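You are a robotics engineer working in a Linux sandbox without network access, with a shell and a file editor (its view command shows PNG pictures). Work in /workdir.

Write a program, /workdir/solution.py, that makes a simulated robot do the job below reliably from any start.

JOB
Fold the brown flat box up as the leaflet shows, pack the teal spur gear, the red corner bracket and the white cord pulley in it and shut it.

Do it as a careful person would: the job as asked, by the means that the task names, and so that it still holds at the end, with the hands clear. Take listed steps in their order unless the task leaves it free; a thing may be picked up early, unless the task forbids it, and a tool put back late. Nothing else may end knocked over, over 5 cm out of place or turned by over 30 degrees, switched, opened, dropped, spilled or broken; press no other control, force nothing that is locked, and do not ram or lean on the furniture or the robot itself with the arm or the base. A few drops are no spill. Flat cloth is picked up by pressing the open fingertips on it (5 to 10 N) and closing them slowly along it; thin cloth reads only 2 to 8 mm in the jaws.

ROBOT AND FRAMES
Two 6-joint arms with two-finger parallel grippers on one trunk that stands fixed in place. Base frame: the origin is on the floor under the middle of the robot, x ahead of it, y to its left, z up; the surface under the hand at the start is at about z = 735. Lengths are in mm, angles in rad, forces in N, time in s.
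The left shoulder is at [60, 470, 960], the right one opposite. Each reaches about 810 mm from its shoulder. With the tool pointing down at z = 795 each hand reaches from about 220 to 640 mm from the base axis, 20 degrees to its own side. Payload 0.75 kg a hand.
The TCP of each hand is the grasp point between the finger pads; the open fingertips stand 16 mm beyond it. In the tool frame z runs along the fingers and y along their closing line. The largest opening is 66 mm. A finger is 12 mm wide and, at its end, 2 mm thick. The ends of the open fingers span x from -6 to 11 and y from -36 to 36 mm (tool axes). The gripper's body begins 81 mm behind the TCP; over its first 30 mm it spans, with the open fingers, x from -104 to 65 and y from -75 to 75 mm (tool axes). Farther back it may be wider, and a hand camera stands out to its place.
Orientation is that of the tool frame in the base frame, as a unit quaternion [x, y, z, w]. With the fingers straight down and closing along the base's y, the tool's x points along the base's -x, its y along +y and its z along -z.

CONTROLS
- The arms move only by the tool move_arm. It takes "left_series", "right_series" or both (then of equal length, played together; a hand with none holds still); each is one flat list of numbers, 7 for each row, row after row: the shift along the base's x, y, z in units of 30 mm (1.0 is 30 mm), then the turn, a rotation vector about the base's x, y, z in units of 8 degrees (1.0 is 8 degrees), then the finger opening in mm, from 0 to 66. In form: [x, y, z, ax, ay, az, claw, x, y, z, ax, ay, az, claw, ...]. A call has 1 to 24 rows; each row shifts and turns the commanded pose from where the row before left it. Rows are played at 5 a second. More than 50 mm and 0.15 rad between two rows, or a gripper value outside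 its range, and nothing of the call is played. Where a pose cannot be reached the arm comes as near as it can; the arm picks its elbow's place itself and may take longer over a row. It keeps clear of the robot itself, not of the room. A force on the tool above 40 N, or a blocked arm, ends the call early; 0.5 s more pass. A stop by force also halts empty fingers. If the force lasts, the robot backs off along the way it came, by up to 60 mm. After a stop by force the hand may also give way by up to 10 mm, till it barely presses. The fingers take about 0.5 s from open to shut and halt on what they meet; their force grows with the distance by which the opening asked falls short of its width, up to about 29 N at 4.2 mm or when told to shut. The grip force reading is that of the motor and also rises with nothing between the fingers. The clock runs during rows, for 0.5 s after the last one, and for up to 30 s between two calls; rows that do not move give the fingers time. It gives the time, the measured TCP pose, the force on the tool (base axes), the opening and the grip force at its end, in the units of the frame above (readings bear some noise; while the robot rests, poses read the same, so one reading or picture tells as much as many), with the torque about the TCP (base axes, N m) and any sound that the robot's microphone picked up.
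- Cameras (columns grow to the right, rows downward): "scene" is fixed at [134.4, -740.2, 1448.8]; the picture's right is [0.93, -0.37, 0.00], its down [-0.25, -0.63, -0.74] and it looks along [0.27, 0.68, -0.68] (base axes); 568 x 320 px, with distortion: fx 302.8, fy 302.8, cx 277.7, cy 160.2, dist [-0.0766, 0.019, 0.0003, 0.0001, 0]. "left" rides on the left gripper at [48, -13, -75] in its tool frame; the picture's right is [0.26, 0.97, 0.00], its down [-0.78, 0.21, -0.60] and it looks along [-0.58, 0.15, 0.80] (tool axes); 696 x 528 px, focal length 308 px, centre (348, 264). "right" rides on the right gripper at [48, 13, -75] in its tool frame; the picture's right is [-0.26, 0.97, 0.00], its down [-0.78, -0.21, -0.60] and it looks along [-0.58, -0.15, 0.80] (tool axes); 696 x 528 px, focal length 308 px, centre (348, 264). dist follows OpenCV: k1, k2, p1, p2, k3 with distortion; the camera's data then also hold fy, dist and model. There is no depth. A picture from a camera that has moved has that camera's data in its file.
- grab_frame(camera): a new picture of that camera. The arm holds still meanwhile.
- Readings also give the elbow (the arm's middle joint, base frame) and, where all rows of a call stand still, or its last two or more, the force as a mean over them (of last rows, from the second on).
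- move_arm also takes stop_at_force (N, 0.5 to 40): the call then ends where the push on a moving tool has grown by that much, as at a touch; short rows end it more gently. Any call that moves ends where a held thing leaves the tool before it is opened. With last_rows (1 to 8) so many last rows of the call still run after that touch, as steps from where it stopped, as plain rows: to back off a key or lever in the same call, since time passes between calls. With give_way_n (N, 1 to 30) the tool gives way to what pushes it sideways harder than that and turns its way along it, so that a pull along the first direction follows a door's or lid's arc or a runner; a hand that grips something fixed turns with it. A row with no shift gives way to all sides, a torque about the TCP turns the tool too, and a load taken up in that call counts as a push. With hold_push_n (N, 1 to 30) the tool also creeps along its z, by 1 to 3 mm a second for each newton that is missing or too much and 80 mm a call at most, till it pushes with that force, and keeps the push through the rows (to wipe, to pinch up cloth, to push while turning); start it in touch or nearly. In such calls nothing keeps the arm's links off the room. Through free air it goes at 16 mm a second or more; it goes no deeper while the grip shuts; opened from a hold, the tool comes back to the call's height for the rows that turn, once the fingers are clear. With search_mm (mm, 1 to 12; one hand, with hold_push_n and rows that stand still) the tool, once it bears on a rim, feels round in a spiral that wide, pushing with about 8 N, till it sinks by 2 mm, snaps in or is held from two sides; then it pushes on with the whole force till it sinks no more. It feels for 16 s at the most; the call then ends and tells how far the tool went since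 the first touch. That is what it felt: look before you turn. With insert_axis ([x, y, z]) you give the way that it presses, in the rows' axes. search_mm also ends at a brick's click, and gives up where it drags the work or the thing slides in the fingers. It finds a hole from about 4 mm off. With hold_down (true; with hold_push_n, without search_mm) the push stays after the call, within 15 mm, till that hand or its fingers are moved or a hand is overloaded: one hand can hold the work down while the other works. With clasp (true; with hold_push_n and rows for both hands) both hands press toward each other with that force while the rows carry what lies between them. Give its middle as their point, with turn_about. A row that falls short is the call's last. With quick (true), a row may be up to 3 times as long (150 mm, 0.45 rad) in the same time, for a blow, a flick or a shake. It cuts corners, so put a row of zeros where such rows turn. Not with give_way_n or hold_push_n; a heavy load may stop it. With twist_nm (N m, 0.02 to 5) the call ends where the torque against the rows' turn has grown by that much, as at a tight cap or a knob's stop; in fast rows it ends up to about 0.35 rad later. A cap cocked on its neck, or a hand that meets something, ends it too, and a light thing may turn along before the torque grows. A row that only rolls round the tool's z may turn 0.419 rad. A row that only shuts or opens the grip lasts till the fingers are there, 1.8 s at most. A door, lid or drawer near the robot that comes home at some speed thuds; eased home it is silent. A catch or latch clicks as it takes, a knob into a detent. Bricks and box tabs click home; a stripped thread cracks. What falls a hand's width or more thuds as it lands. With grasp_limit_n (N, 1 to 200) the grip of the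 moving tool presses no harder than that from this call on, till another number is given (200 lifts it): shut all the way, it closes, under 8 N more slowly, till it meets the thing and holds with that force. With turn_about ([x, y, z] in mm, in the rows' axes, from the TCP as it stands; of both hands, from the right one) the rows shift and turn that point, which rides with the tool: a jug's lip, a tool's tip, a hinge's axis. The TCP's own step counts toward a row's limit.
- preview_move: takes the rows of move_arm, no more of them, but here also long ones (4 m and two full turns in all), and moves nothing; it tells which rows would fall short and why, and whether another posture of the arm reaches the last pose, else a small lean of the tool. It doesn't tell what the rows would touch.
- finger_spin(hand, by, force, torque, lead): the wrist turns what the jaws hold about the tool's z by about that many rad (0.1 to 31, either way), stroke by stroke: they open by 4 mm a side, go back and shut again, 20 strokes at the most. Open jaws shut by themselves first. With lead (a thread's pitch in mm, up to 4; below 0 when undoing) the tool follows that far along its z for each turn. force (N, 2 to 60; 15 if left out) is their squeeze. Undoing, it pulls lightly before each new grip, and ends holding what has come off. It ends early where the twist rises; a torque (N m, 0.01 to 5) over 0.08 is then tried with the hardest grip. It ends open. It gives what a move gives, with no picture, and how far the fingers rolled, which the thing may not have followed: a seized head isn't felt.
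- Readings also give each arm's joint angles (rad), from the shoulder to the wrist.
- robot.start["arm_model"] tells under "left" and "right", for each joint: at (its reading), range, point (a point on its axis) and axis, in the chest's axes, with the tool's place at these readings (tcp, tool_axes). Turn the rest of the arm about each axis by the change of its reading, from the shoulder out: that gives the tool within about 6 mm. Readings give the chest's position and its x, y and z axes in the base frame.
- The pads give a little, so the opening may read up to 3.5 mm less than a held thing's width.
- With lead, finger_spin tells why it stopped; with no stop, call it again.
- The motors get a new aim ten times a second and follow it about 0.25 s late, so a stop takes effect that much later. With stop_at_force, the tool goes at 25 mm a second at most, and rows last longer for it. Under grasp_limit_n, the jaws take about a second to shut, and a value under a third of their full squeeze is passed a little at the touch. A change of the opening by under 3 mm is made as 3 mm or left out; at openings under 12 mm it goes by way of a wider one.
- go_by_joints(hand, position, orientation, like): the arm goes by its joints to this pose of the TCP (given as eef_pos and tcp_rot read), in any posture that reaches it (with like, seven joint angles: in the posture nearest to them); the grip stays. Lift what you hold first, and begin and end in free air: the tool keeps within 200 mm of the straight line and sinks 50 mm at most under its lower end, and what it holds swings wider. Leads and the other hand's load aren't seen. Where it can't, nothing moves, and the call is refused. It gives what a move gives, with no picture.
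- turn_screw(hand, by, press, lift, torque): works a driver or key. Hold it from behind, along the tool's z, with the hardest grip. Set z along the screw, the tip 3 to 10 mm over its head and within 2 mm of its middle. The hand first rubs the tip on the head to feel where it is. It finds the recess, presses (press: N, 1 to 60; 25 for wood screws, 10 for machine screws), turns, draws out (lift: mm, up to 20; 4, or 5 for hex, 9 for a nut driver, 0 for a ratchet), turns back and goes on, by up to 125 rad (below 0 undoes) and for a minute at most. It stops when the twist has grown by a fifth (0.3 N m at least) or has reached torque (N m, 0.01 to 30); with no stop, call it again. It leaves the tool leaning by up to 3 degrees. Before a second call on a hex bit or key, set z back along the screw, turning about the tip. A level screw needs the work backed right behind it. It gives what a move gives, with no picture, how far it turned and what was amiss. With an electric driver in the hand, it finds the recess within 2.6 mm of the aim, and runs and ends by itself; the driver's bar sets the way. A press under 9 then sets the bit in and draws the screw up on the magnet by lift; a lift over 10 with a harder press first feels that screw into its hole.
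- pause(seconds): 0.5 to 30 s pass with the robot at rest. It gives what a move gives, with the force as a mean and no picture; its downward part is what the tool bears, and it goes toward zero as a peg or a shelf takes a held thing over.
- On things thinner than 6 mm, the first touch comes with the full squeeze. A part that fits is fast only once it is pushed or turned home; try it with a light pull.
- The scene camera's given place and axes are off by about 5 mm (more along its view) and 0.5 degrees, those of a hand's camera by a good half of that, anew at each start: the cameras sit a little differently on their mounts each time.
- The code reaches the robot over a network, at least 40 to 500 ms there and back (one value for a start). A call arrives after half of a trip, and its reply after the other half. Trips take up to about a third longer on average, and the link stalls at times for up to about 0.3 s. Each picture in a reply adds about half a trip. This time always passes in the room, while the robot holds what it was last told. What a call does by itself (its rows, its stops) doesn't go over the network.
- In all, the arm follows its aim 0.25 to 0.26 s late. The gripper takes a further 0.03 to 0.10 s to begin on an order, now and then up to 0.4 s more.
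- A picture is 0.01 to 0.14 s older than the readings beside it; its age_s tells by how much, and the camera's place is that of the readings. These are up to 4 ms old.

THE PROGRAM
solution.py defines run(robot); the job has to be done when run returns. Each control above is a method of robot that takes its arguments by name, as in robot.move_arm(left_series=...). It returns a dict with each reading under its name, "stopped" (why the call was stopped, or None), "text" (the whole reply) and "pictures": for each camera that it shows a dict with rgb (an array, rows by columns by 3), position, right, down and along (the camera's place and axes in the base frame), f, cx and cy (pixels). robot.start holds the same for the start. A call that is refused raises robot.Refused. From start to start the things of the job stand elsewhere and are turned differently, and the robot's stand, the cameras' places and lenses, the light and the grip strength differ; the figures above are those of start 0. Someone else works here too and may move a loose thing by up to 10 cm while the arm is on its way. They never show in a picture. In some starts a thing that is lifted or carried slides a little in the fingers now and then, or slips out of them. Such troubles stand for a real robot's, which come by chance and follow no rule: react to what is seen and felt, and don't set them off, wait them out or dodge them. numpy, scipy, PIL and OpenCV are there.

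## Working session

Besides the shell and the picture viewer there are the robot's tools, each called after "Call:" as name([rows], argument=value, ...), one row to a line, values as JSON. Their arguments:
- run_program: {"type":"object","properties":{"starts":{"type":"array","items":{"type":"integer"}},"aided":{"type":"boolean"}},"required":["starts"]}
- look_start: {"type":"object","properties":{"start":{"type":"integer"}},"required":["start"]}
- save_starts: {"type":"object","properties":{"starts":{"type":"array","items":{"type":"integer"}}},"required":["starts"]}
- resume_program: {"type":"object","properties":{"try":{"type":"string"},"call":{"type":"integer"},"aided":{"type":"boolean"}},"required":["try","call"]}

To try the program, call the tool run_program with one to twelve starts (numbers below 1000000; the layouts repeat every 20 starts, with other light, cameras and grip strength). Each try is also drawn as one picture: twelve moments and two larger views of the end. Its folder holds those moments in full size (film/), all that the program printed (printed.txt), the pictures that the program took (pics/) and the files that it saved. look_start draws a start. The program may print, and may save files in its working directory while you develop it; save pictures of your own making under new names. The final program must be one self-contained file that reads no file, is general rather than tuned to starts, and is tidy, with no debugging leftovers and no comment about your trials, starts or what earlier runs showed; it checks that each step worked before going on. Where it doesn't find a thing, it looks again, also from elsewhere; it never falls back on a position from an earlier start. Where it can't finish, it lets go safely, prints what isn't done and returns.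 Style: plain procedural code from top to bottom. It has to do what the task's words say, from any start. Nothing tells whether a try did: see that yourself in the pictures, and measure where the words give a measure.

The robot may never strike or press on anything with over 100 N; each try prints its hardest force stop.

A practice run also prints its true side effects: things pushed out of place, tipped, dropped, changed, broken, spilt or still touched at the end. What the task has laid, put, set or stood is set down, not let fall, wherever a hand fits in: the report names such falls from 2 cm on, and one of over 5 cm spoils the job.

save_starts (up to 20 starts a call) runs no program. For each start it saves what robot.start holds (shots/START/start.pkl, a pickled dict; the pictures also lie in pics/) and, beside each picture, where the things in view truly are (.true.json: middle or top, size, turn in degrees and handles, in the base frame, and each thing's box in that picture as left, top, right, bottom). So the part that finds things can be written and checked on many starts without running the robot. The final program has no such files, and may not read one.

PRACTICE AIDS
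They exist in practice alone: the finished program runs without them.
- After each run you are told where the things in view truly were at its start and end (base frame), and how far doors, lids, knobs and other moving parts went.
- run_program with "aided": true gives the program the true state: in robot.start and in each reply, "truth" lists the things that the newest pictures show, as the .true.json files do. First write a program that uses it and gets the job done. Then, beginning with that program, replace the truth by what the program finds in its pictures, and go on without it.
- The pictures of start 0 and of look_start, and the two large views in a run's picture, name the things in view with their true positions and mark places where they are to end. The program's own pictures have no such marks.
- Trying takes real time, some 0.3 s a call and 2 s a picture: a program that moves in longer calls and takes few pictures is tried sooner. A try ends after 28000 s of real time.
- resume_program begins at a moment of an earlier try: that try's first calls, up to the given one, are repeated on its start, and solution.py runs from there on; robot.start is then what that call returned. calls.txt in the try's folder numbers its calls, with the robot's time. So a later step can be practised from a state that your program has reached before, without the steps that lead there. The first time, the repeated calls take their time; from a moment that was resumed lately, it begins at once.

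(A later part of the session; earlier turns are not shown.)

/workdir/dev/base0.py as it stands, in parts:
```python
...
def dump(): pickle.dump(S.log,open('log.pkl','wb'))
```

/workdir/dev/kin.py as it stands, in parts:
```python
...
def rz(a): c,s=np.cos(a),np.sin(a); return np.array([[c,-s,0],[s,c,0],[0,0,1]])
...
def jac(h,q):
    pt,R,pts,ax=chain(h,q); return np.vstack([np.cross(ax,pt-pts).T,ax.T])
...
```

Call:
run_program(starts=[10], aided=true)

```text
start 10: the program ran to its end; ended at 185 s after 98 calls; force stops 0; side effects: none; picture: runs/004_start10/film.png
truly, at the start (base frame, mm): brown flat box middle [340.0, -31.0, 736.0], turned -168.0 degrees; teal spur gear middle [476.0, 249.0, 743.0], turned -40.0 degrees; brown flat box inside top [340.0, -33.0, 738.0], turned -168.0 degrees; red corner bracket middle [373.0, 292.0, 743.0], turned 169.0 degrees; white cord pulley middle [249.0, 208.0, 743.0], turned -43.0 degrees; brown flat box back wall middle [363.0, -142.0, 736.0], turned to -0.0 degrees (shut 90.0, open 0.0); brown flat box right side middle [224.0, -56.0, 736.0], turned to 0.0 degrees (shut 90.0, open 0.0); brown flat box left side middle [455.0, -7.0, 736.0], turned to 0.0 degrees (shut 90.0, open 0.0); brown flat box right back ear middle [248.0, -166.0, 736.0], turned to 0.0 degrees (shut 90.0, open 0.0); brown flat box left back ear middle [479.0, -117.0, 736.0], turned to 0.0 degrees (shut 90.0, open 0.0); brown flat box front wall middle [316.0, 79.0, 736.0], turned to -0.0 degrees (shut 90.0, open 0.0); brown flat box lid middle [386.0, -248.0, 736.0], turned to 0.0 degrees (shut 90.0, open 0.0); brown flat box wall top middle [310.0, 109.0, 736.0], turned to -0.0 degrees (shut 90.0, open 0.0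); brown flat box right front ear middle [201.0, 54.0, 736.0], turned to -0.0 degrees (shut 90.0, open 0.0); brown flat box left front ear middle [432.0, 103.0, 736.0], turned to -0.0 degrees (shut 90.0, open 0.0); brown flat box right lid wing middle [281.0, -274.0, 736.0], turned to 0.0 degrees (shut 90.0, open 0.0)
truly, at the end (base frame, mm): brown flat box middle [340.0, -31.0, 736.0], turned -168.0 degrees; teal spur gear middle [476.0, 249.0, 743.0], turned -40.0 degrees; brown flat box inside top [340.0, -33.0, 738.0], turned -168.0 degrees; red corner bracket middle [373.0, 292.0, 743.0], turned 169.0 degrees; white cord pulley middle [249.0, 208.0, 743.0], turned -43.0 degrees; brown flat box lid flap middle [407.0, -349.0, 736.0], turned to 0.0 degrees (shut 90.0, open 0.0); brown flat box right lid wing middle [281.0, -274.0, 736.0], turned to 0.0 degrees (shut 90.0, open 0.0); brown flat box lid middle [386.0, -248.0, 736.0], turned to 0.0 degrees (shut 90.0, open 0.0); brown flat box inner wall middle [304.0, 137.0, 736.0], turned to -0.0 degrees (shut 90.0, open 0.0); brown flat box wall top middle [310.0, 109.0, 736.0], turned to -0.0 degrees (shut 90.0, open 0.0); brown flat box right back ear middle [248.0, -166.0, 736.0], turned to 0.0 degrees (shut 90.0, open 0.0); brown flat box front wall middle [316.0, 79.0, 736.0], turned to -0.0 degrees (shut 90.0, open 0.0); brown flat box left lid wing middle [492.0, -229.0, 736.0], turned to 0.0 degrees (shut 90.0, open 0.0); brown flat box left front ear middle [432.0, 103.0, 736.0], turned to -0.0 degrees (shut 90.0, open 0.0); brown flat box back wall middle [363.0, -142.0, 736.0], turned to -0.0 degrees (shut 90.0, open 0.0); brown flat box right front ear middle [201.0, 54.0, 736.0], turned to -0.0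 degrees (shut 90.0, open 0.0)
truly, parts that move: brown flat box back wall turns from 90 (shut) to 0 (open) degrees: -0 at the start, -0 to -0 on the way, -0 at the end; brown flat box right side turns from 90 (shut) to 0 (open) degrees: 0 at the start, 0 to 0 on the way, 0 at the end; brown flat box left side turns from 90 (shut) to 0 (open) degrees: 0 at the start, 0 to 0 on the way, 0 at the end; brown flat box right back ear turns from 90 (shut) to 0 (open) degrees: 0 at the start, 0 to 0 on the way, 0 at the end; brown flat box left back ear turns from 90 (shut) to 0 (open) degrees: 0 at the start, 0 to 0 on the way, 0 at the end; brown flat box front wall turns from 90 (shut) to 0 (open) degrees: -0 at the start, -0 to -0 on the way, -0 at the end; brown flat box lid turns from 90 (shut) to 0 (open) degrees: 0 at the start, 0 to 0 on the way, 0 at the end; brown flat box wall top turns from 90 (shut) to 0 (open) degrees: -0 at the start, -0 to -0 on the way, -0 at the end
0.008] [-5.9, 20.9, -3.2] [-0.5  0.   0.1]
left [-3.1  2.8 -8. ] [ 1.1  2.2 -0.3] [-0.009  0.019 -0.009  0.036  0.03  -0.032] [5.0, -8.3, -2.8] [0.8 0.  0.4]
left [ 1.3  4.3 -4.5] [ 0.2  1.4 -0.3] [-0.012 -0.015  0.043  0.018 -0.017 -0.013] [-6.8, 19.4, -1.8] [0.3 0.2 0.3]
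left [ -1.6   4.2 -13.5] [1.  1.2 0.6] [-0.006  0.014  0.023  0.011 -0.012 -0.002] [5.1, -8.3, -1.6] [ 0.2  0.3 -0.6]
left [ -3.3   2.3 -13.2] [ 1.8  2.4 -0.3] [-0.004  0.033 -0.02   0.016  0.038 -0.01 ] [7.4, -10.5, -1.3] [0.3 0.1 0.2]
left [-0.7  5.9 -5.6] [ 0.8 -0.4  0.1] [ 0.002 -0.012  0.042 -0.013 -0.017  0.007] [-6.3, 14.1, -1.2] [-0.7  0.1 -0.3]
left [-5.   5.1 -4. ] [0.7 1.1 0.4] [-0.    -0.008  0.03   0.009 -0.002  0.003] [-7.4, 11.2, 1.7] [0.  0.4 0.3]
left [-1.9  4.2 -6.3] [0.4 1.8 0.4] [-0.011  0.01   0.004  0.038  0.01  -0.03 ] [5.6, -8.4, -3.5] [-0.3  0.1  0.1]
left [-0.3  6.6 -4.1] [ 0.6  0.6 -0.4] [-0.005 -0.013  0.035  0.006 -0.012 -0.009] [-3.8, 13.3, -0.5] [-0.  0.  0.]
left [-3.7  5.  -4.3] [0.4 1.4 0.7] [-0.006 -0.004  0.031  0.014 -0.005 -0.001] [-9.3, 9.7, 0.1] [-0.  -0.  -0.7]
left [ 1.8  1.2 -8.4] [1.1 1.9 0.6] [-0.011  0.03  -0.019  0.014  0.023 -0.   ] [8.9, -11.9, 1.9] [ 0.3 -0.2 -0.1]
left [-1.   5.5 -2.5] [ 0.2  0.9 -0.1] [-0.011 -0.003  0.015  0.018  0.005 -0.022] [4.3, -5.2, 1.1] [-0.   0.  -0.1]
left [-2.1  2.8 -3.8] [-0.   1.  -0.1] [-0.006  0.005  0.009  0.012  0.01  -0.008] [6.5, -4.8, -0.2] [ 0.1  0.  -0. ]
left [-2.3  5.1 -3. ] [0.4 0.5 0.1] [-0.002 -0.02   0.044  0.005 -0.016 -0.001] [-4.9, 11.5, -3.4] [ 0.  -0.2  0.1]
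left [-3.2  2.7  1.6] [ 0.3  1.1 -0.1] [-0.003 -0.005  0.005  0.002  0.019  0.005] [-0.7, -0.2, 3.6] [ 0.  -0.1 -0.2]
left [-2.8  6.3 -4.5] [ 0.4  0.7 -0.1] [-0.002 -0.032  0.077  0.013 -0.034  0.007] [-6.5, 18.6, -1.4] [ 0.1  0.1 -0.3]
left [ -2.7   3.5 -13.4] [1.9 2.  0.6] [-0.004  0.026  0.005  0.011  0.014  0.007] [2.0, -4.6, -3.4] [ 0.3 -0.1 -0.2]
left [-1.7  4.4 -0.7] [ 0.6 -0.5 -0.1] [ 0.003 -0.013  0.026 -0.014 -0.009  0.005] [1.7, -0.9, 2.4] [-0.   0.4  0.2]
left [ -5.6   6.2 -15.8] [1.7 1.9 0.2] [ 0.     0.017  0.01   0.031  0.004 -0.018] [4.6, -14.0, -4.3] [ 0.1 -0.2  0.2]
left [ -4.8   3.  -10.2] [ 1.9 -0.1 -0.3] [ 0.013  0.016  0.011 -0.014  0.003  0.011] [6.6, -12.2, -2.0] [-0.7  0.2 -0.6]
left [-7.3  3.9 -5.5] [0.3 1.9 0.4] [-0.002 -0.01   0.045  0.013 -0.003 -0.002] [-14.5, 8.0, 0.2] [-0.1 -0.3 -0.3]
left [-4.3  5.9 -3.4] [ 0.9 -0.3  0.5] [ 0.004 -0.017  0.045 -0.009 -0.019  0.01 ] [-7.7, 12.2, -0.3] [ 0.1 -0.1 -0.2]
```

```bash
cd /workdir; head -24 runs/004_start10/printed.txt | cut -c1-130; cat > dev/sheet.py <<'E'
import sys,cv2,numpy as np
def sheet(ims,out,cols=4,w=464,labels=None):
    t=[]
    for i,im in enumerate(ims):
        a=np.zeros((int(w*528/696),w,3),np.uint8); b=cv2.resize(im,(w,int(w*im.shape[0]/im.shape[1])),interpolation=cv2.INTER_AREA)[:a.shape[0]]; a[:b.shape[0]]=b
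        cv2.putText(a,str(labels[i] if labels else i),(4,16),0,0.55,(0,255,255),1,cv2.LINE_AA); t.append(a)
    while len(t)%cols: t.append(t[0]*0)
    cv2.imwrite(out,np.vstack([np.hstack(t[i:i+cols]) for i in range(0,len(t),cols)]))
if __name__=='__main__':
    fs=sys.argv[3:]; sheet([cv2.imread(f) for f in fs],'tmp/s.png',int(sys.argv[1]),int(sys.argv[2]),[f.split('/')[-1][:-4] for f in fs])
E
python3 dev/sheet.py 6 300 $(ls runs/004_start10/pics/*.png | sed -n '4,15p;26,37p')
```

```text
right [-1.1 -4.6  4.1] [-1.   2.4 -0.5] [-0.012  0.001 -0.023  0.035  0.058 -0.036] [-5.1, -6.2, 1.4] [-0.4 -0.3 -0.1]
right [-1.7 -5.2 -6.5] [-0.7  2.   0.3] [-0.013  0.012  0.003  0.025  0.014 -0.033] [2.7, 1.8, -3.7] [-0.3 -0.1 -0.3]
right [ 2.9 -1.1  0.8] [ 0.1  0.4 -0.3] [-0.007  0.007 -0.017  0.007  0.012  0.003] [-9.7, -16.0, -4.4] [-0.5  0.1  0.6]
right [-2.3 -0.6 -3.3] [-0.8 -0.2 -0.2] [ 0.008  0.001  0.006 -0.012 -0.006  0.014] [4.9, 6.3, -3.3] [-0.3 -0.1 -0.1]
right [ 3.1  0.6 -1. ] [-0.8  2.6 -0.2] [-0.017  0.034 -0.044  0.026  0.052 -0.016] [7.4, 8.3, 0.5] [-0.2  0.5 -0.1]
right [ 1.6 -1.5  2.5] [-1.3  2.3 -0.2] [-0.014  0.024 -0.048  0.023  0.062 -0.022] [-4.6, -9.6, -2.3] [-0.  -0.2  0.2]
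right [ 3.1 -0.5  7.1] [0.2 1.8 0.2] [-0.018 -0.011 -0.017  0.035  0.013 -0.052] [0.7, -0.1, 3.8] [-0.2 -0.1 -0.5]
right [-0.8 -2.4  0.9] [-0.3 -0.1  1.3] [-0.001 -0.009  0.014  0.003 -0.004 -0.025] [-3.7, -10.1, 0.5] [-0.2 -0.3 -0.8]
right [-1.5 -0.6  0.8] [ 0.4  1.3 -0.3] [-0.006  0.006 -0.012  0.021  0.018 -0.005] [-13.3, -14.8, 0.4] [-0.1 -0.1 -0.6]
right [ 1.4 -1.3 -7.6] [-1.   2.5 -1. ] [-0.011  0.048 -0.054  0.019  0.048 -0.003] [11.9, 11.7, -2.4] [-0.5  0.1  0.1]
right [ 1.  -2.  -8.9] [-1.8  2.7 -0.2] [-0.012  0.048 -0.051  0.017  0.055 -0.001] [8.9, 11.8, -1.7] [0.5 0.2 0.6]
right [-0.3  2.  -1.8] [0.3 0.9 0.2] [-0.002  0.018 -0.02   0.014  0.013 -0.004] [-7.4, -6.7, -1.9] [ 0.4  0.1 -0.7]
right [ 1.9 -0.5  0.6] [-0.9  2.7 -0.4] [-0.012  0.067 -0.131  0.024  0.109 -0.008] [-12.5, -15.2, 0.3] [ 0.5 -0.5 -0.3]
right [ 1.8 -1.  -3.2] [-0.6  1.4  0.8] [-0.012  0.014 -0.016  0.03   0.012 -0.05 ] [6.6, 8.6, -3.4] [ 0.2  0.1 -0.2]
right [1.  3.7 1.6] [-0.8  1.9  0.7] [-0.012  0.017 -0.039  0.061  0.044 -0.07 ] [2.7, 7.4, -1.1] [-0.4 -0.2  0.2]
right [-0.7 -2.   5.1] [-0.2  1.6  0.6] [-0.008 -0.    -0.013  0.017  0.033 -0.025] [-6.1, -10.0, 0.6] [ 0.1 -0.3 -0.5]
right [ 1.4 -2.1  2.7] [-0.   1.6  0.3] [-0.012 -0.001 -0.007  0.021  0.017 -0.029] [-4.4, -12.3, 1.6] [-0.2 -0.1 -0.4]
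right [-0.4  1.4 -4.4] [-0.   1.3  1. ] [-0.005  0.019 -0.018  0.018  0.016 -0.029] [4.5, 5.0, -2.8] [ 0.1 -0.5  0.1]
right [-1.   1.2  1.4] [-0.5  2.1  0.6] [-0.001  0.033 -0.058  0.009  0.059  0.02 ] [-13.0, -9.3, 2.6] [-0.1 -0.3 -0.5]
right [ 1.5  2.5 -4.4] [-0.7  2.8  0.3] [-0.008  0.046 -0.062  0.023  0.061 -0.023] [9.4, 7.9, -1.9] [ 0.2 -0.2 -0.4]
right [ 2.3  2.  -3.6] [-0.8  1.8  1. ] [-0.013  0.025 -0.033  0.038  0.028 -0.054] [5.2, 9.8, -1.6] [ 0.  -0.1 -0.3]
right [1.4 1.5 3.3] [0.  0.2 0.8] [-0.003  0.008 -0.024  0.002  0.021 -0.012] [-7.0, -8.2, -2.3] [ 0.5 -0.5  0.1]
left [-1.2  3.8 -5.9] [0.3 1.  0.2] [-0.004 -0.023  0.06   0.015 -0.025  0.008] [-5.9, 20.9, -3.2] [-0.5  0.   0.1]
left [-3.1  2.8 -8. ] [ 1.1  2.2 -0.3] [-0.009  0.019 -0.009  0.036  0.03  -0.032] [5.0, -8.3, -2.8] [0.8 0.  0.4]
```

View /workdir/tmp/s.png

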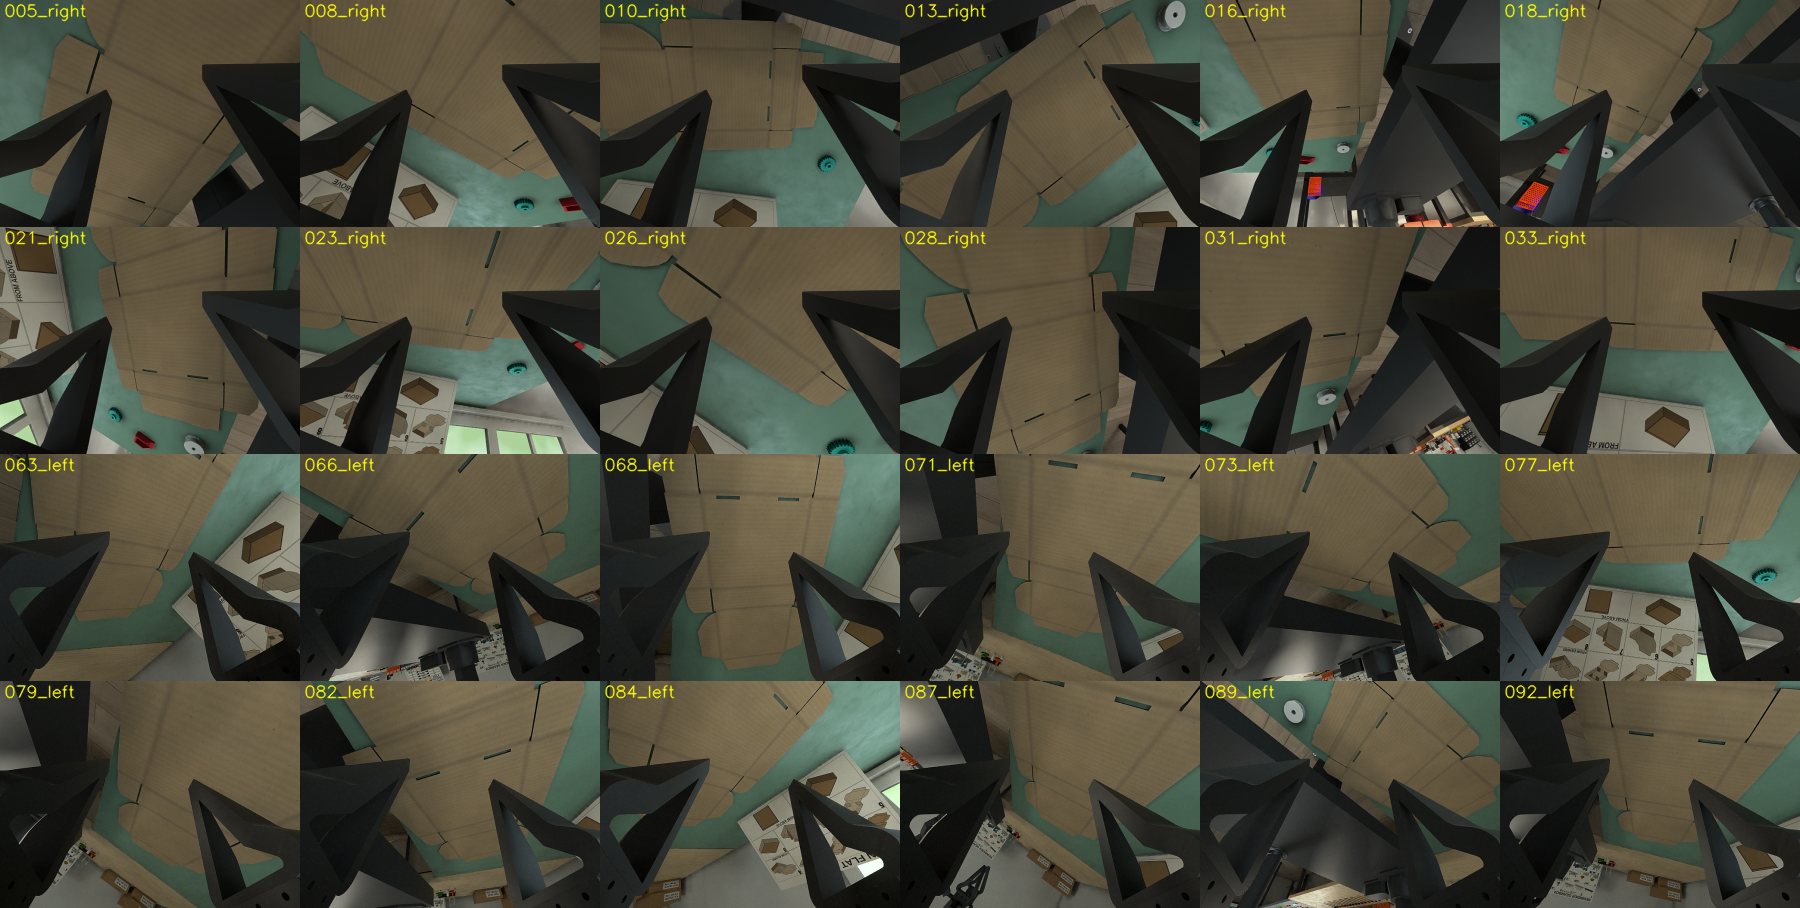

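```bash
cd /workdir; cat > dev/ortho.py <<'E'
import sys; sys.path.insert(0,'/workdir/dev')
from kin import *
import pickle,cv2,json
def camR(p): 
    R=np.array([p['right'],p['down'],p['along']]).T
    u,s,v=np.linalg.svd(R); return u@v
def proj(p,X,R=None,c=None):
    R=camR(p) if R is None else R; c=np.array(p['position']) if c is None else c
    Y=(X-c)@R; x=Y[...,0]/Y[...,2];y=Y[...,1]/Y[...,2]
    if p.get('dist') is not None:
        k=p['dist'];r2=x*x+y*y;g=1+k[0]*r2+k[1]*r2*r2
        x,y=x*g+2*k[2]*x*y+k[3]*(r2+2*x*x),y*g+k[2]*(r2+2*y*y)+2*k[3]*x*y
    return np.stack([p['cx']+p['f']*x,p['cy']+p.get('fy',p['f'])*y],-1),Y[...,2]
def ortho(p,c,yaw,s=2,z=738,R=None,pos=None,xr=(-180,180),yr=(-380,230)):
    Y,X=np.meshgrid(np.arange(yr[1],yr[0],-1/s),np.arange(xr[1],xr[0],-1/s))
    P=np.stack([X,Y,0*X],-1)@rz(yaw).T+[c[0],c[1],z]
    uv,d=proj(p,P,R,pos); uv[d<0]=-10
    return cv2.remap(p['rgb'][...,::-1],uv[...,0].astype('f4'),uv[...,1].astype('f4'),cv2.INTER_CUBIC)
E
python3 - <<'E'
import sys; sys.path.insert(0,'/workdir/dev')
from ortho import *
L=pickle.load(open('runs/004_start10/log.pkl','rb'))
sh=[l for l in L if l['kind']=='shot']
o=[ortho(sh[i]['pic'],[340,-31],np.radians(12),s=1.3) for i in (2,3,24,34)]
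cv2.imwrite('tmp/a.png',np.vstack([np.hstack(o[:2]),np.hstack(o[2:])]))
E
```

```text
(no output)
```

View /workdir/tmp/a.png

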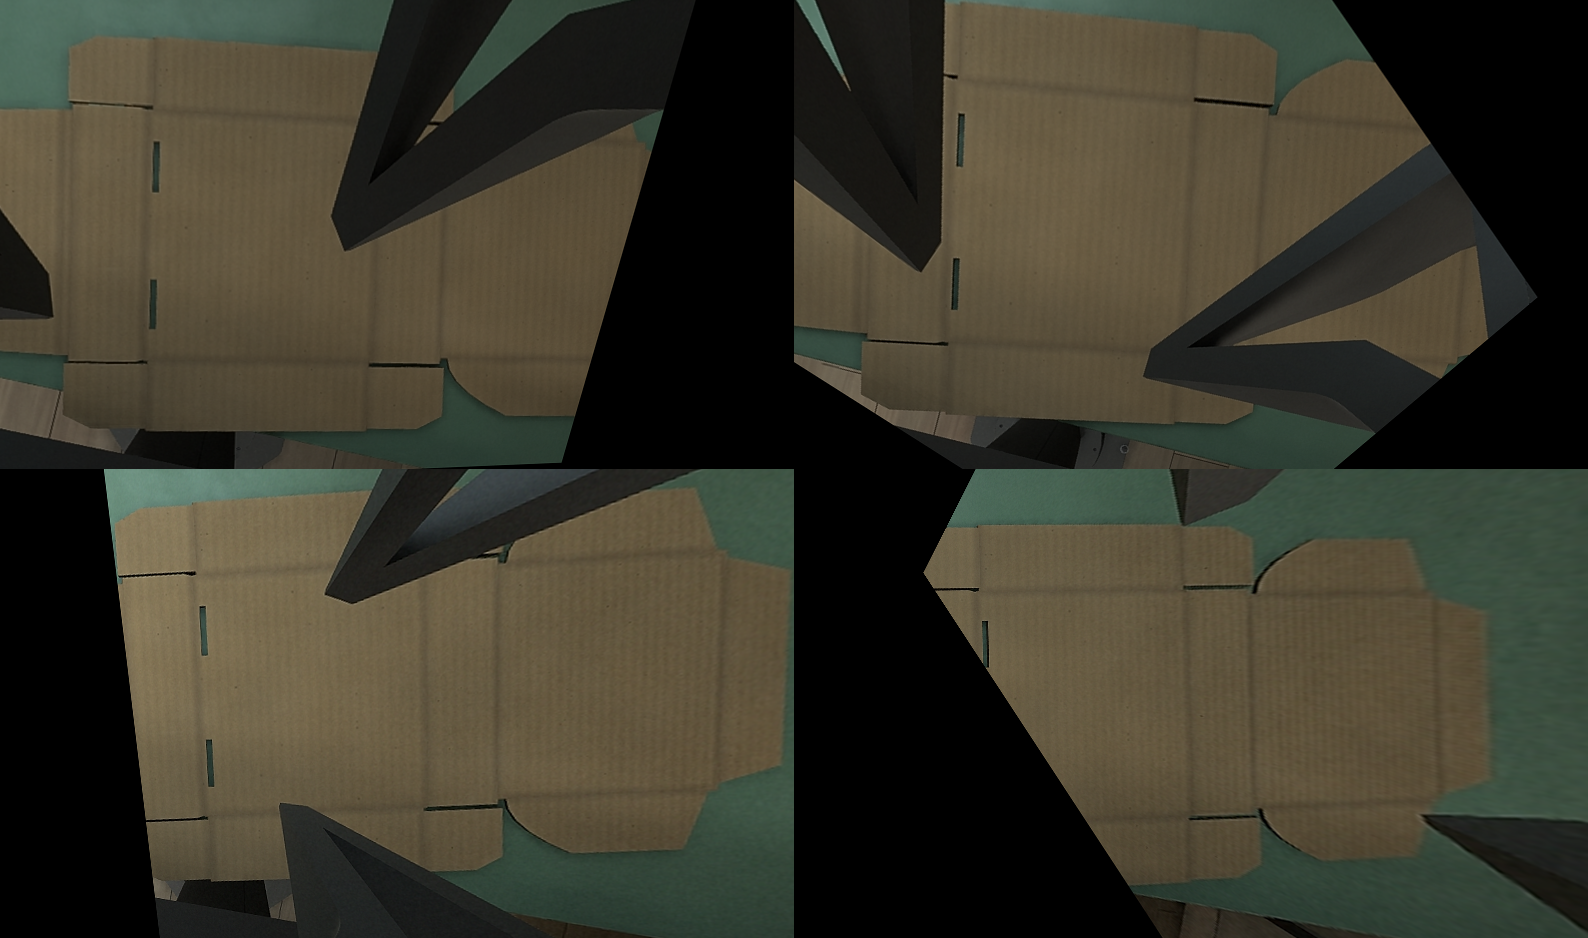

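```bash
cd /workdir; python3 - <<'E'
import cv2,numpy as np
f=lambda n,x,y: cv2.resize(cv2.imread(f'runs/004_start10/pics/{n}.png')[y:y+170,x:x+260],None,fx=3,fy=3,interpolation=cv2.INTER_CUBIC)
a=np.vstack([np.hstack([f('026_right',60,10),f('005_right',60,50)]),np.hstack([f('082_left',230,80),f('089_left',250,10)])])
cv2.imwrite('tmp/a.png',np.clip(a*1.5,0,255).astype('u1'))
E
```

```text
(no output)
```

View /workdir/tmp/a.png

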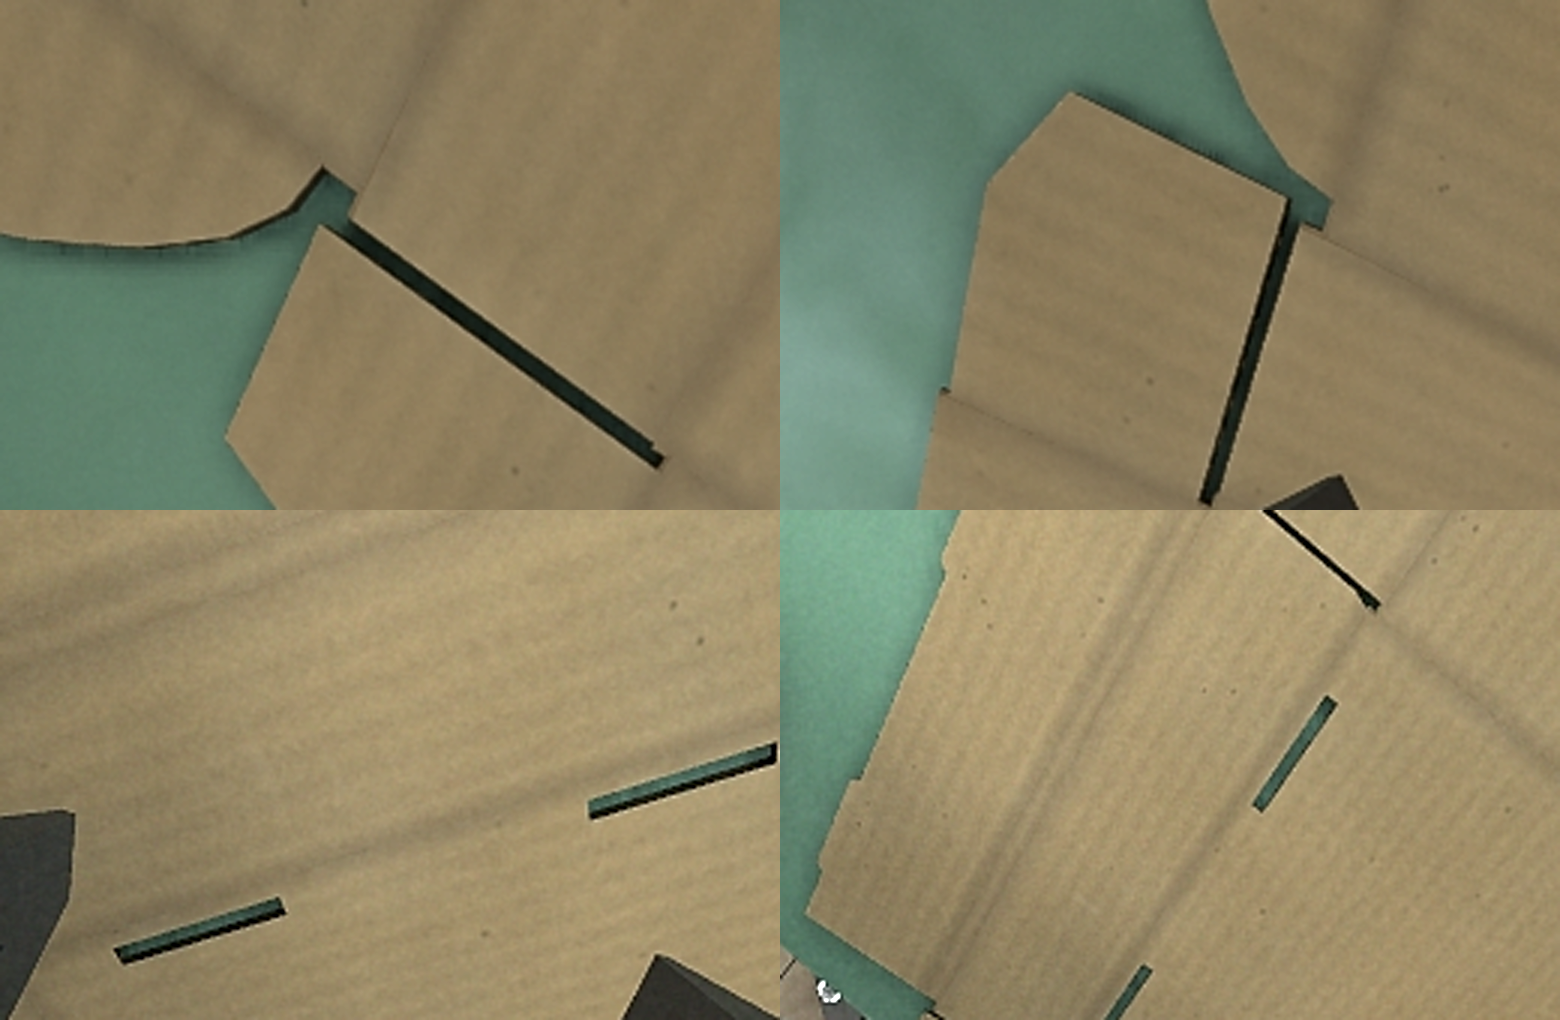

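```bash
cd /workdir; cat > dev/flatfit.py <<'E'
from ortho import *
from scipy.optimize import least_squares
from scipy.ndimage import map_coordinates,gaussian_filter
HALF=np.array([(0,198),(35,198),(36,201),(69,201),(70,198),(87,198),(87,139.5),(91.5,139.5),(91.5,86.5),(93,86.5),(93,141),(132,141),(143,122),(144.5,83),(144.5,-83),(143,-122),(132,-141),(94,-141),(94,-86.5),(91,-86.5),(91,-139.5),(86,-139.5),(86,-143),(95,-145),(108,-156),(127,-192),(127,-288),(86,-303),(80,-303),(70,-346),(0,-346)],float)
SLOT=np.array([(34,79),(34,83.5),(72,83.5),(72,79)],float)
def polys(half=None,slot=None):
    half=HALF if half is None else half; slot=SLOT if slot is None else slot
    return [np.vstack([half[1:-1],half[-2:0:-1]*[-1,1]])[::-1],slot,slot[::-1]*[-1,1]]
def samples(PP,step=3,end=1.5):
    X=[];N=[];I=[]
    for k,P in enumerate(PP):
        for j,(a,b) in enumerate(zip(P,np.roll(P,-1,0))):
            L=np.linalg.norm(b-a)
            if L<2*end+0.5: continue
            d=(b-a)/L
            for t in np.linspace(end,L-end,max(1,int(L/step))): X.append(a+d*t);N.append([d[1],-d[0]]);I.append((k,j))
    return np.array(X),np.array(N),np.array(I)
def feats(p):
    f=gaussian_filter(p['rgb'].astype('f4'),(0.7,0.7,0))
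    return f
def classes(f):
    r,g,b=f[...,0]+4,f[...,1]+4,f[...,2]+4
    card=(r>1.08*g)&(r>1.35*b)&(r>45)
    mat=(g>1.15*r)&(g>35)
    return card,mat
def distmap(PP):
    m=np.zeros((900,600),np.uint8)
    cv2.fillPoly(m,[np.round((P+[300,500])*16).astype('i4') for P in PP[:1]],1,shift=4)
    return cv2.distanceTransform(1-m,cv2.DIST_L2,5)-cv2.distanceTransform(m,cv2.DIST_L2,5)
def coarse(p,R,c,PP,rng):
    # R,c camera in box frame (top face z=0)
    f=feats(p);card,mat=classes(f)
    k=np.ones((5,5),'u1');e=(cv2.dilate(cv2.morphologyEx(card.astype('u1'),cv2.MORPH_OPEN,k),k)>0)&(cv2.dilate(cv2.morphologyEx(mat.astype('u1'),cv2.MORPH_OPEN,k),k)>0)
    v,u=np.nonzero(e);i=rng.choice(len(u),min(300,len(u)),replace=False)
    D=np.stack([(u[i]-p['cx'])/p['f'],(v[i]-p['cy'])/p['f'],np.ones(len(i))],1)
    DM=distmap(PP)
    def res(x):
        d=D@(Rot.from_rotvec(x[:3]).as_matrix()@R).T;cc=c+x[3:]*100
        t=-cc[2]/np.minimum(d[:,2],-0.05);P=cc+d*t[:,None]
        return np.r_[map_coordinates(DM,[P[:,1]+500,P[:,0]+300],order=1,mode='nearest')*250/t,x[:3]/0.02,x[3:]/0.04]
    best=None
    for k in range(8):
        x=np.r_[rng.normal(0,0.05,3),0,0,0]*(k>0)
        for fs in (12,4): s=least_squares(res,x,loss='cauchy',f_scale=fs,max_nfev=25,diff_step=None,x_scale=0.05);x=s.x
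        if best is None or s.cost<best.cost: best=s
    return Rot.from_rotvec(best.x[:3]).as_matrix()@R,c+best.x[3:]*100
def edges(p,f,R,c,X,N,w):
    X3=np.c_[X,np.zeros(len(X))];uv,z=proj(p,X3,R,c)
    T=np.c_[-N[:,1],N[:,0],np.zeros(len(X))];t=proj(p,X3+T*0.5,R,c)[0]-uv;n=np.c_[t[:,1],-t[:,0]];n/=np.linalg.norm(n,axis=1)[:,None]
    n*=np.sign(((proj(p,X3+np.c_[N,0*X[:,0]]*0.5,R,c)[0]-uv)*n).sum(1))[:,None]
    H,W=f.shape[:2];ok_=(z>20)&(uv[:,0]>w+4)&(uv[:,0]<W-w-5)&(uv[:,1]>w+4)&(uv[:,1]<H-w-5)
    s=np.arange(-w-3,w+3.01,0.5);G=uv[:,None]+n[:,None]*s[None,:,None]
    C=np.stack([map_coordinates(f[...,k],[G[...,1],G[...,0]],order=1,mode='nearest') for k in range(3)],-1)
    F=C[...,0]-0.7*C[...,2];g=F[:,:-2]-F[:,2:];gi=g[:,5:-5];j=gi.argmax(1)+5;r=np.arange(len(X))
    a,b,d=g[r,j-1],g[r,j],g[r,j+1];off=s[j+1]+0.25*(a-d)/np.minimum(a-2*b+d,-1e-6)
    cin=classes(C[r,j-4])[0];ok_&=cin&(b>0.12*F[r,j-4])&(b>=a)&(b>=d)
    return ok_,uv+n*off[:,None],n,X3
def fine(p,R,c,PP,ws=(8,4,2.5),prior=True):
    f=feats(p);X,N,I=samples(PP)
    for w in ws:
        k,m,n,X3=edges(p,f,R,c,X,N,w)
        def res(x): return np.r_[((proj(p,X3[k],Rot.from_rotvec(x[:3]).as_matrix()@R,c+x[3:]*100)[0]-m[k])*n[k]).sum(1),x*2]
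        s=least_squares(res,np.zeros(6),loss='cauchy',f_scale=w/5)
        R=Rot.from_rotvec(s.x[:3]).as_matrix()@R;c=c+s.x[3:]*100
    r=s.fun[:-6]
    return R,c,dict(n=int((abs(r)<1).sum()),rms=float(np.median(abs(r))),X=X3[k],m=m[k],nn=n[k],I=I[k],r=r,cov=np.linalg.inv(s.jac.T@s.jac)*0.25)
E
cat > tmp/f1.py <<'E'
import sys; sys.path.insert(0,'/workdir/dev')
from flatfit import *
L=pickle.load(open('runs/004_start10/log.pkl','rb'))
sh=[l for l in L if l['kind']=='shot']
B=rz(np.radians(12));b=np.array([340,-31,738.]);rng=np.random.default_rng(0);PP=polys()
out=[];O=[]
for l in sh:
    p=l['pic'];R0=B.T@camR(p);c0=B.T@(p['position']-b)
    R,c=coarse(p,R0,c0,PP,rng);R,c,st=fine(p,R,c,PP)
    print(l['cam'],st['n'],round(st['rms'],2),(B@(c-c0)).round(1),np.degrees(B@Rot.from_matrix(R@R0.T).as_rotvec()).round(1))
    out.append((R,c,st))
pickle.dump(out,open('tmp/fit10.pkl','wb'))
E
time python3 tmp/f1.py
```

```text
right 192 0.38 [ 7.8  4.6 -5.5] [-3.9  1.4  0.4]
right 201 0.24 [10.2 -0.7  1.2] [-4.7  0.4  0.7]
right 283 0.42 [15.1 -1.3 -8.4] [-4.5  0.8  1.6]
right 257 0.2 [  5.5  -4.9 -11.4] [-3.2  1.   2.8]
right 231 0.23 [ 6.5  6.9 -3.3] [-3.8  0.8  1.3]
right 265 0.34 [ 6.8  8.6 -4. ] [-4.5  0.7  0.6]
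right 295 0.3 [14.   5.6 -2.4] [-4.  -1.4 -0.3]
right 188 0.22 [14.5 -7.4 -6.3] [-3.8 -1.1  1.1]
right 144 0.19 [ -1.1  -6.1 -11.9] [-2.4 -3.9  1. ]
right 234 0.38 [ 5.3  5.7 -3.4] [-3.8  1.   0.9]
right 151 0.19 [10.4  7.6 -1. ] [-4.3  1.4  2.5]
right 171 0.25 [ 9.9  0.1 -0.9] [-4.5  1.4  1.4]
right 31 0.93 [  5.  126.3  11.6] [-32.9   4.2  12.4]
right 187 0.34 [-1.9 16.  -9.5] [-5.4 -3.6 -3. ]
right 309 0.28 [11.   7.2 -3.5] [-4.1  0.2  0.9]
right 171 0.36 [10.9  5.2 -2.2] [-4.3  0.7  1.4]
right 213 0.32 [11.9  2.3 -3.8] [-4.3 -0.4  0.9]
right 147 0.38 [-10.5   3.4   7. ] [-6.6 -1.3 -2.4]
right 195 0.26 [2.5 6.9 0.7] [-2.7  1.4  2.7]
right 292 0.36 [ 5.1  6.6 -3.3] [-3.6  1.2  1.1]
right 254 0.27 [ 8.9  6.1 -5.2] [-4.8 -1.3  0. ]
right 251 0.29 [12.2 -1.7 -8.7] [-4.1  0.5  1.3]
left 220 0.26 [3.8 9.7 1.3] [ 1.6  2.8 -2.4]
left 267 0.44 [ 8.6  8.2 -0.8] [ 0.1  0.8 -1.6]
left 276 0.44 [3.2 7.9 1.3] [ 0.7  2.9 -2.2]
left 54 0.49 [-21.9 113.1  13. ] [ 3.   2.4 -2.4]
left 236 0.44 [7.1 6.9 0.2] [-0.2  1.  -2.1]
left 94 0.18 [-130.   103.1 -126.6] [ -3.1 -27.9 -18.5]
left 177 0.33 [5.6 9.6 2.6] [-1.5  1.3 -1.7]
left 299 0.38 [1.5 8.  0.3] [ 0.6  0.8 -0.8]
left 258 0.46 [-1.1  8.1 -1.5] [ 2.1  1.7 -1.1]
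left 107 0.53 [-94.  116.4   2.2] [ -2.1 -14.8  -2.8]
left 333 0.36 [ 9.6  5.9 -1.7] [-0.8  2.6 -3.1]
left 73 0.72 [-0.3  3.4 61.8] [ 8.4 10.   6.4]
left 308 0.44 [0.2 6.3 2.5] [-1.3 -1.  -0.7]
left 332 0.36 [-1.5  8.7  0.5] [ 0.   1.7 -3. ]
left 313 0.46 [7.9 6.2 0. ] [-1.7  0.1 -1.7]
left 215 0.39 [-1.3  6.4  7. ] [ 1.4  3.4 -1.7]
left 339 0.33 [ 8.5  7.1 -0.8] [-0.7  2.8 -2.7]
left 76 0.52 [-112.3   24.2  -19.1] [ -2.7 -14.5 -13.7]
left 46 0.89 [-40.   96.1  11.4] [11.  -6.6 -8.7]
left 193 0.31 [2.9 5.8 3.1] [-0.5  3.  -1.8]
left 175 0.35 [-7.9 36.  25.9] [-1.5 -3.3 -2. ]
left 259 0.41 [5.9 8.9 5.9] [-2.   2.9 -2.3]
real	0m9.040s
user	0m8.960s
sys	0m0.240s
```

```bash
cd /workdir; cat > tmp/f2.py <<'E'
import sys; sys.path.insert(0,'/workdir/dev')
from flatfit import *
L=pickle.load(open('runs/004_start10/log.pkl','rb'))
sh=[l for l in L if l['kind']=='shot'];F=pickle.load(open('tmp/fit10.pkl','rb'))
acc=0;W=0;s=3.2
for l,(R,c,st) in zip(sh,F):
    if st['n']<200: continue
    p=dict(l['pic']);o=ortho(p,[0,0],0,s=s,z=0,R=R,pos=c,xr=(-155,155),yr=(-360,215)).astype('f4')
    card,mat=classes(cv2.GaussianBlur(p['rgb'].astype('f4'),(0,0),1));m=cv2.morphologyEx((card|mat).astype('u1'),cv2.MORPH_CLOSE,np.ones((11,11),'u1'));m=cv2.erode(m,np.ones((7,7),'u1'))
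    p['rgb']=np.dstack([m]*3).astype('f4');w=ortho(p,[0,0],0,s=s,z=0,R=R,pos=c,xr=(-155,155),yr=(-360,215)).clip(0,1)
    Y,X=np.meshgrid(np.arange(215,-360,-1/s),np.arange(155,-155,-1/s));d=np.sqrt((X-c[0])**2+(Y-c[1])**2+c[2]**2);w=w*((200/d)**6)[...,None]
    acc=acc+o*w;W=W+w
M=(acc/(W+1e-6)*1.5).clip(0,255).astype('u1')
for P in polys(): cv2.polylines(M,[np.round(np.c_[(215-P[:,1])*s,(155-P[:,0])*s]*16).astype('i4')],True,(0,0,255),1,cv2.LINE_AA,4)
for y in range(-350,215,10): cv2.line(M,(int((215-y)*s),0),(int((215-y)*s),14 if y%50==0 else 6),(255,255,255))
cv2.imwrite('tmp/a.png',M)
E
python3 tmp/f2.py
```

```text
(no output)
```

View /workdir/tmp/a.png

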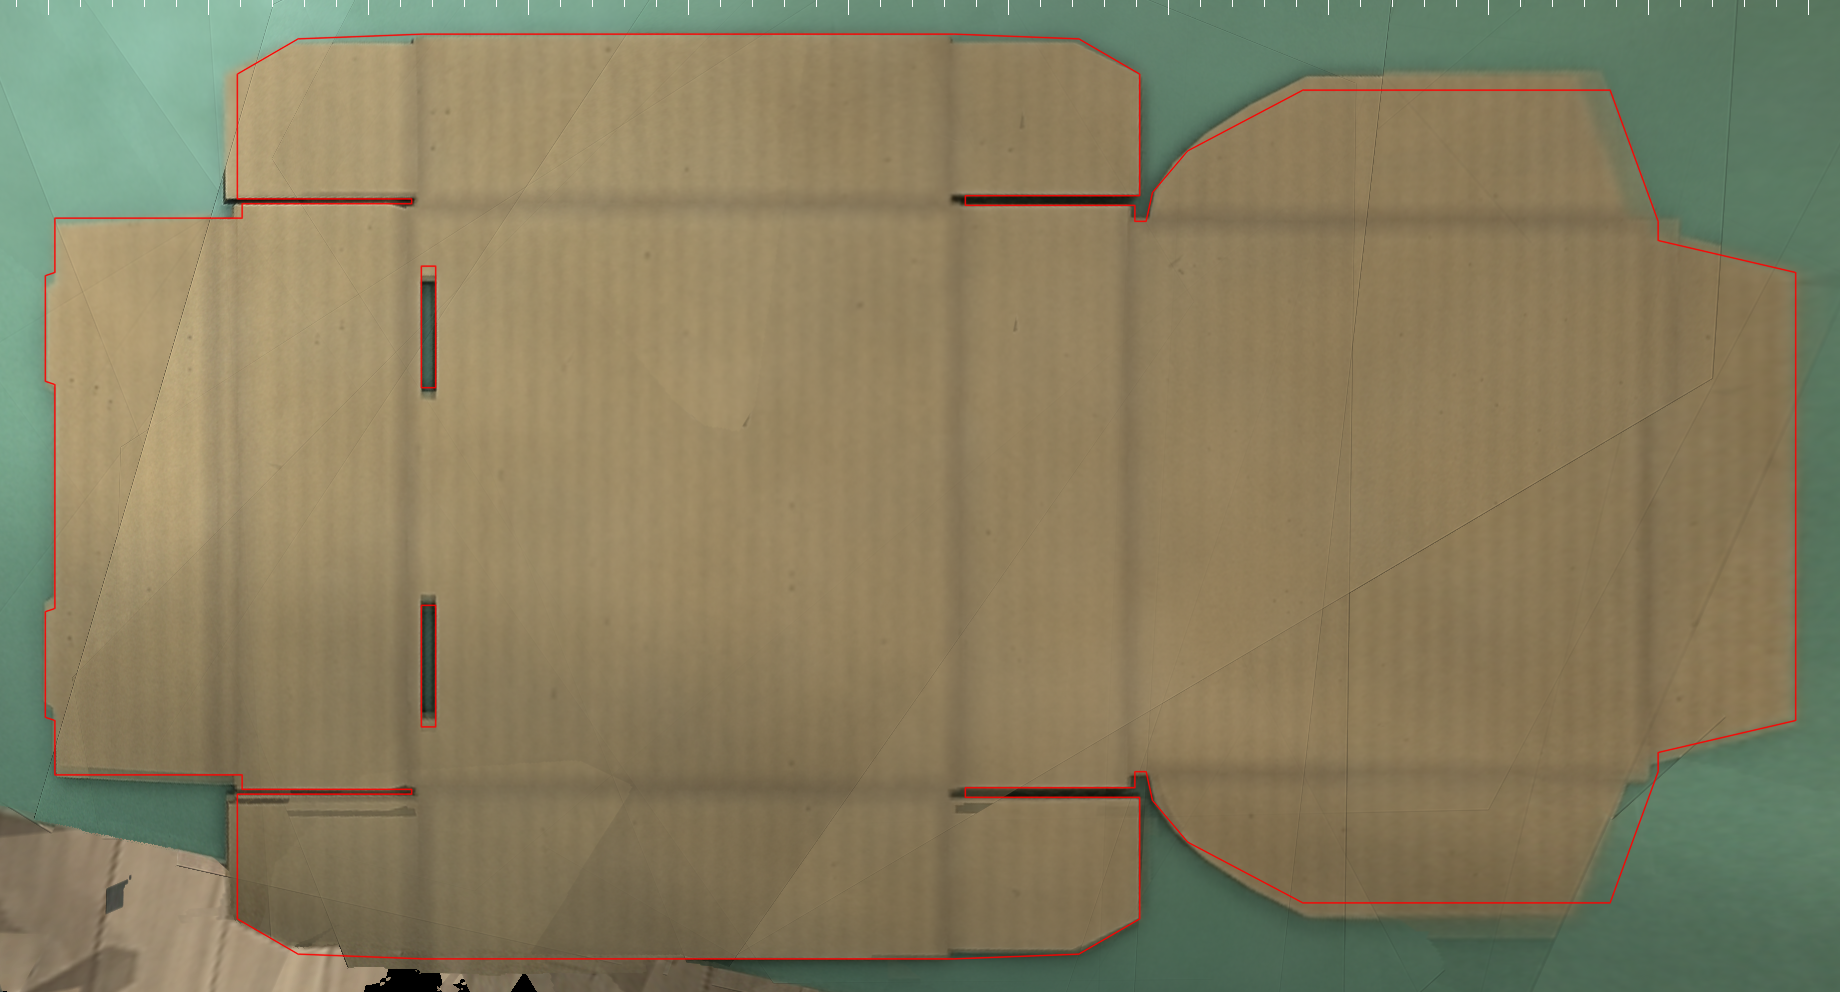

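```bash
cd /workdir; cat > tmp/f3.py <<'E'
import sys; sys.path.insert(0,'/workdir/dev')
from flatfit import *
import flatfit
from scipy.sparse import lil_matrix
L=pickle.load(open('runs/004_start10/log.pkl','rb'))
sh=[l for l in L if l['kind']=='shot'];F=pickle.load(open('tmp/fit10.pkl','rb'))
H=np.array([(0,197),(32,197),(35,200),(65,200),(67,197),(86,197),(88,140),(91,139.5),(91,86.5),(92.8,86.5),(92.8,141.7),(132,141.7),(142.5,122),(142.5,85.5),(144.5,85),(144.5,-83),(142.5,-83.5),(142.5,-122),(132,-141.7),(94,-141.7),(94,-84),(91,-84),(91,-139.5),(86,-139.5),(86,-143.3),(95.5,-145.5),(105,-152),(114,-162),(123,-176),(131.5,-194),(131.5,-280),(87,-295),(86,-303),(81,-303),(70,-346),(0,-346)],float)
SL=np.array([(33,79),(33,83.5),(68,83.5),(68,79)],float)
use=[i for i in range(len(F)) if F[i][2]['n']>=190]
poses={i:F[i][:2] for i in use}
H0=H.copy();SL0=SL.copy()
for it,w in enumerate((8,5,4,3,2.5)):
    PP=polys(H,SL);obs={}
    for i in use:
        R,c,st=fine(sh[i]['pic'],*poses[i],PP,ws=(w,));poses[i]=(R,c);obs[i]=st
    nv=H.size+SL.size
    def res(x):
        h=H+x[:H.size].reshape(-1,2);sl=SL+x[H.size:nv].reshape(-1,2);Q=polys(h,sl);out=[]
        A=np.vstack(Q);Bq=np.vstack([np.roll(q,-1,0) for q in Q]);st0=np.cumsum([0]+[len(q) for q in Q])
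        for k,i in enumerate(use):
            y=x[nv+6*k:nv+6*k+6];R=Rot.from_rotvec(y[:3]/100).as_matrix()@poses[i][0];c=poses[i][1]+y[3:];o=obs[i];p=sh[i]['pic']
            j=st0[o['I'][:,0]]+o['I'][:,1];a=proj(p,np.c_[A[j],0*j],R,c)[0];b=proj(p,np.c_[Bq[j],0*j],R,c)[0]
            d=(b-a)/np.linalg.norm(b-a,axis=1)[:,None];e=o['m']-a;out.append(d[:,0]*e[:,1]-d[:,1]*e[:,0])
        out.append(np.r_[(h-H0).ravel()*0.1,(sl-SL0).ravel()*0.1,30*(h[14,0]-144.5),30*(h[15,0]-144.5),30*(h[10,1]+h[11,1]+h[18,1]+h[19,1])])
        return np.concatenate(out)
    x0=np.zeros(nv+6*len(use));n=len(res(x0));Sp=lil_matrix((n,len(x0)),dtype=int);Sp[:,:nv]=1;r=0
    for k,i in enumerate(use): m=len(obs[i]['m']);Sp[r:r+m,nv+6*k:nv+6*k+6]=1;r+=m
    s=least_squares(res,x0,loss='soft_l1',f_scale=0.3,jac_sparsity=Sp,max_nfev=15,x_scale='jac')
    x=s.x;H=H+x[:H.size].reshape(-1,2);SL=SL+x[H.size:nv].reshape(-1,2)
    for k,i in enumerate(use):
        y=x[nv+6*k:nv+6*k+6];poses[i]=(Rot.from_rotvec(y[:3]/100).as_matrix()@poses[i][0],poses[i][1]+y[3:])
    print(w,np.median(abs(s.fun)),n)
print(H.round(1).tolist(),SL.round(1).tolist())
pickle.dump((H,SL),open('tmp/outline.pkl','wb'))
for i in use: F[i]=poses[i]+(obs[i],)
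pickle.dump(F,open('tmp/fit10.pkl','wb'))
E
time python3 tmp/f3.py; sed -i 's/for P in polys():/for P in polys(*pickle.load(open("tmp\/outline.pkl","rb"))):/' tmp/f2.py; python3 tmp/f2.py
```

```text
8 0.13709443833991808 10873
5 0.11007075645210307 10944
4 0.10026450450091406 10980
3 0.09849372583178617 10967
2.5 0.09933686864028957 10951
[[0.0, 197.0], [32.3, 197.5], [35.3, 200.5], [65.7, 200.5], [68.2, 197.5], [85.9, 197.4], [89.0, 140.9], [93.1, 139.4], [92.7, 86.5], [94.7, 86.5], [94.9, 143.1], [132.6, 143.3], [142.7, 123.1], [142.5, 85.5], [144.5, 85.0], [144.5, -83.0], [142.5, -83.5], [142.6, -123.1], [132.6, -143.2], [94.7, -143.2], [94.7, -84.0], [91.5, -84.0], [91.6, -139.9], [87.6, -140.4], [87.5, -146.0], [96.0, -147.9], [104.9, -153.8], [114.0, -163.8], [122.9, -177.5], [132.0, -195.5], [132.0, -278.8], [88.5, -295.7], [87.0, -301.6], [82.2, -303.3], [70.5, -347.5], [0.0, -346.0]] [[31.9, 77.7], [32.1, 82.3], [68.6, 82.3], [68.8, 77.7]]
real	0m21.465s
user	0m29.288s
sys	0m0.318s
```

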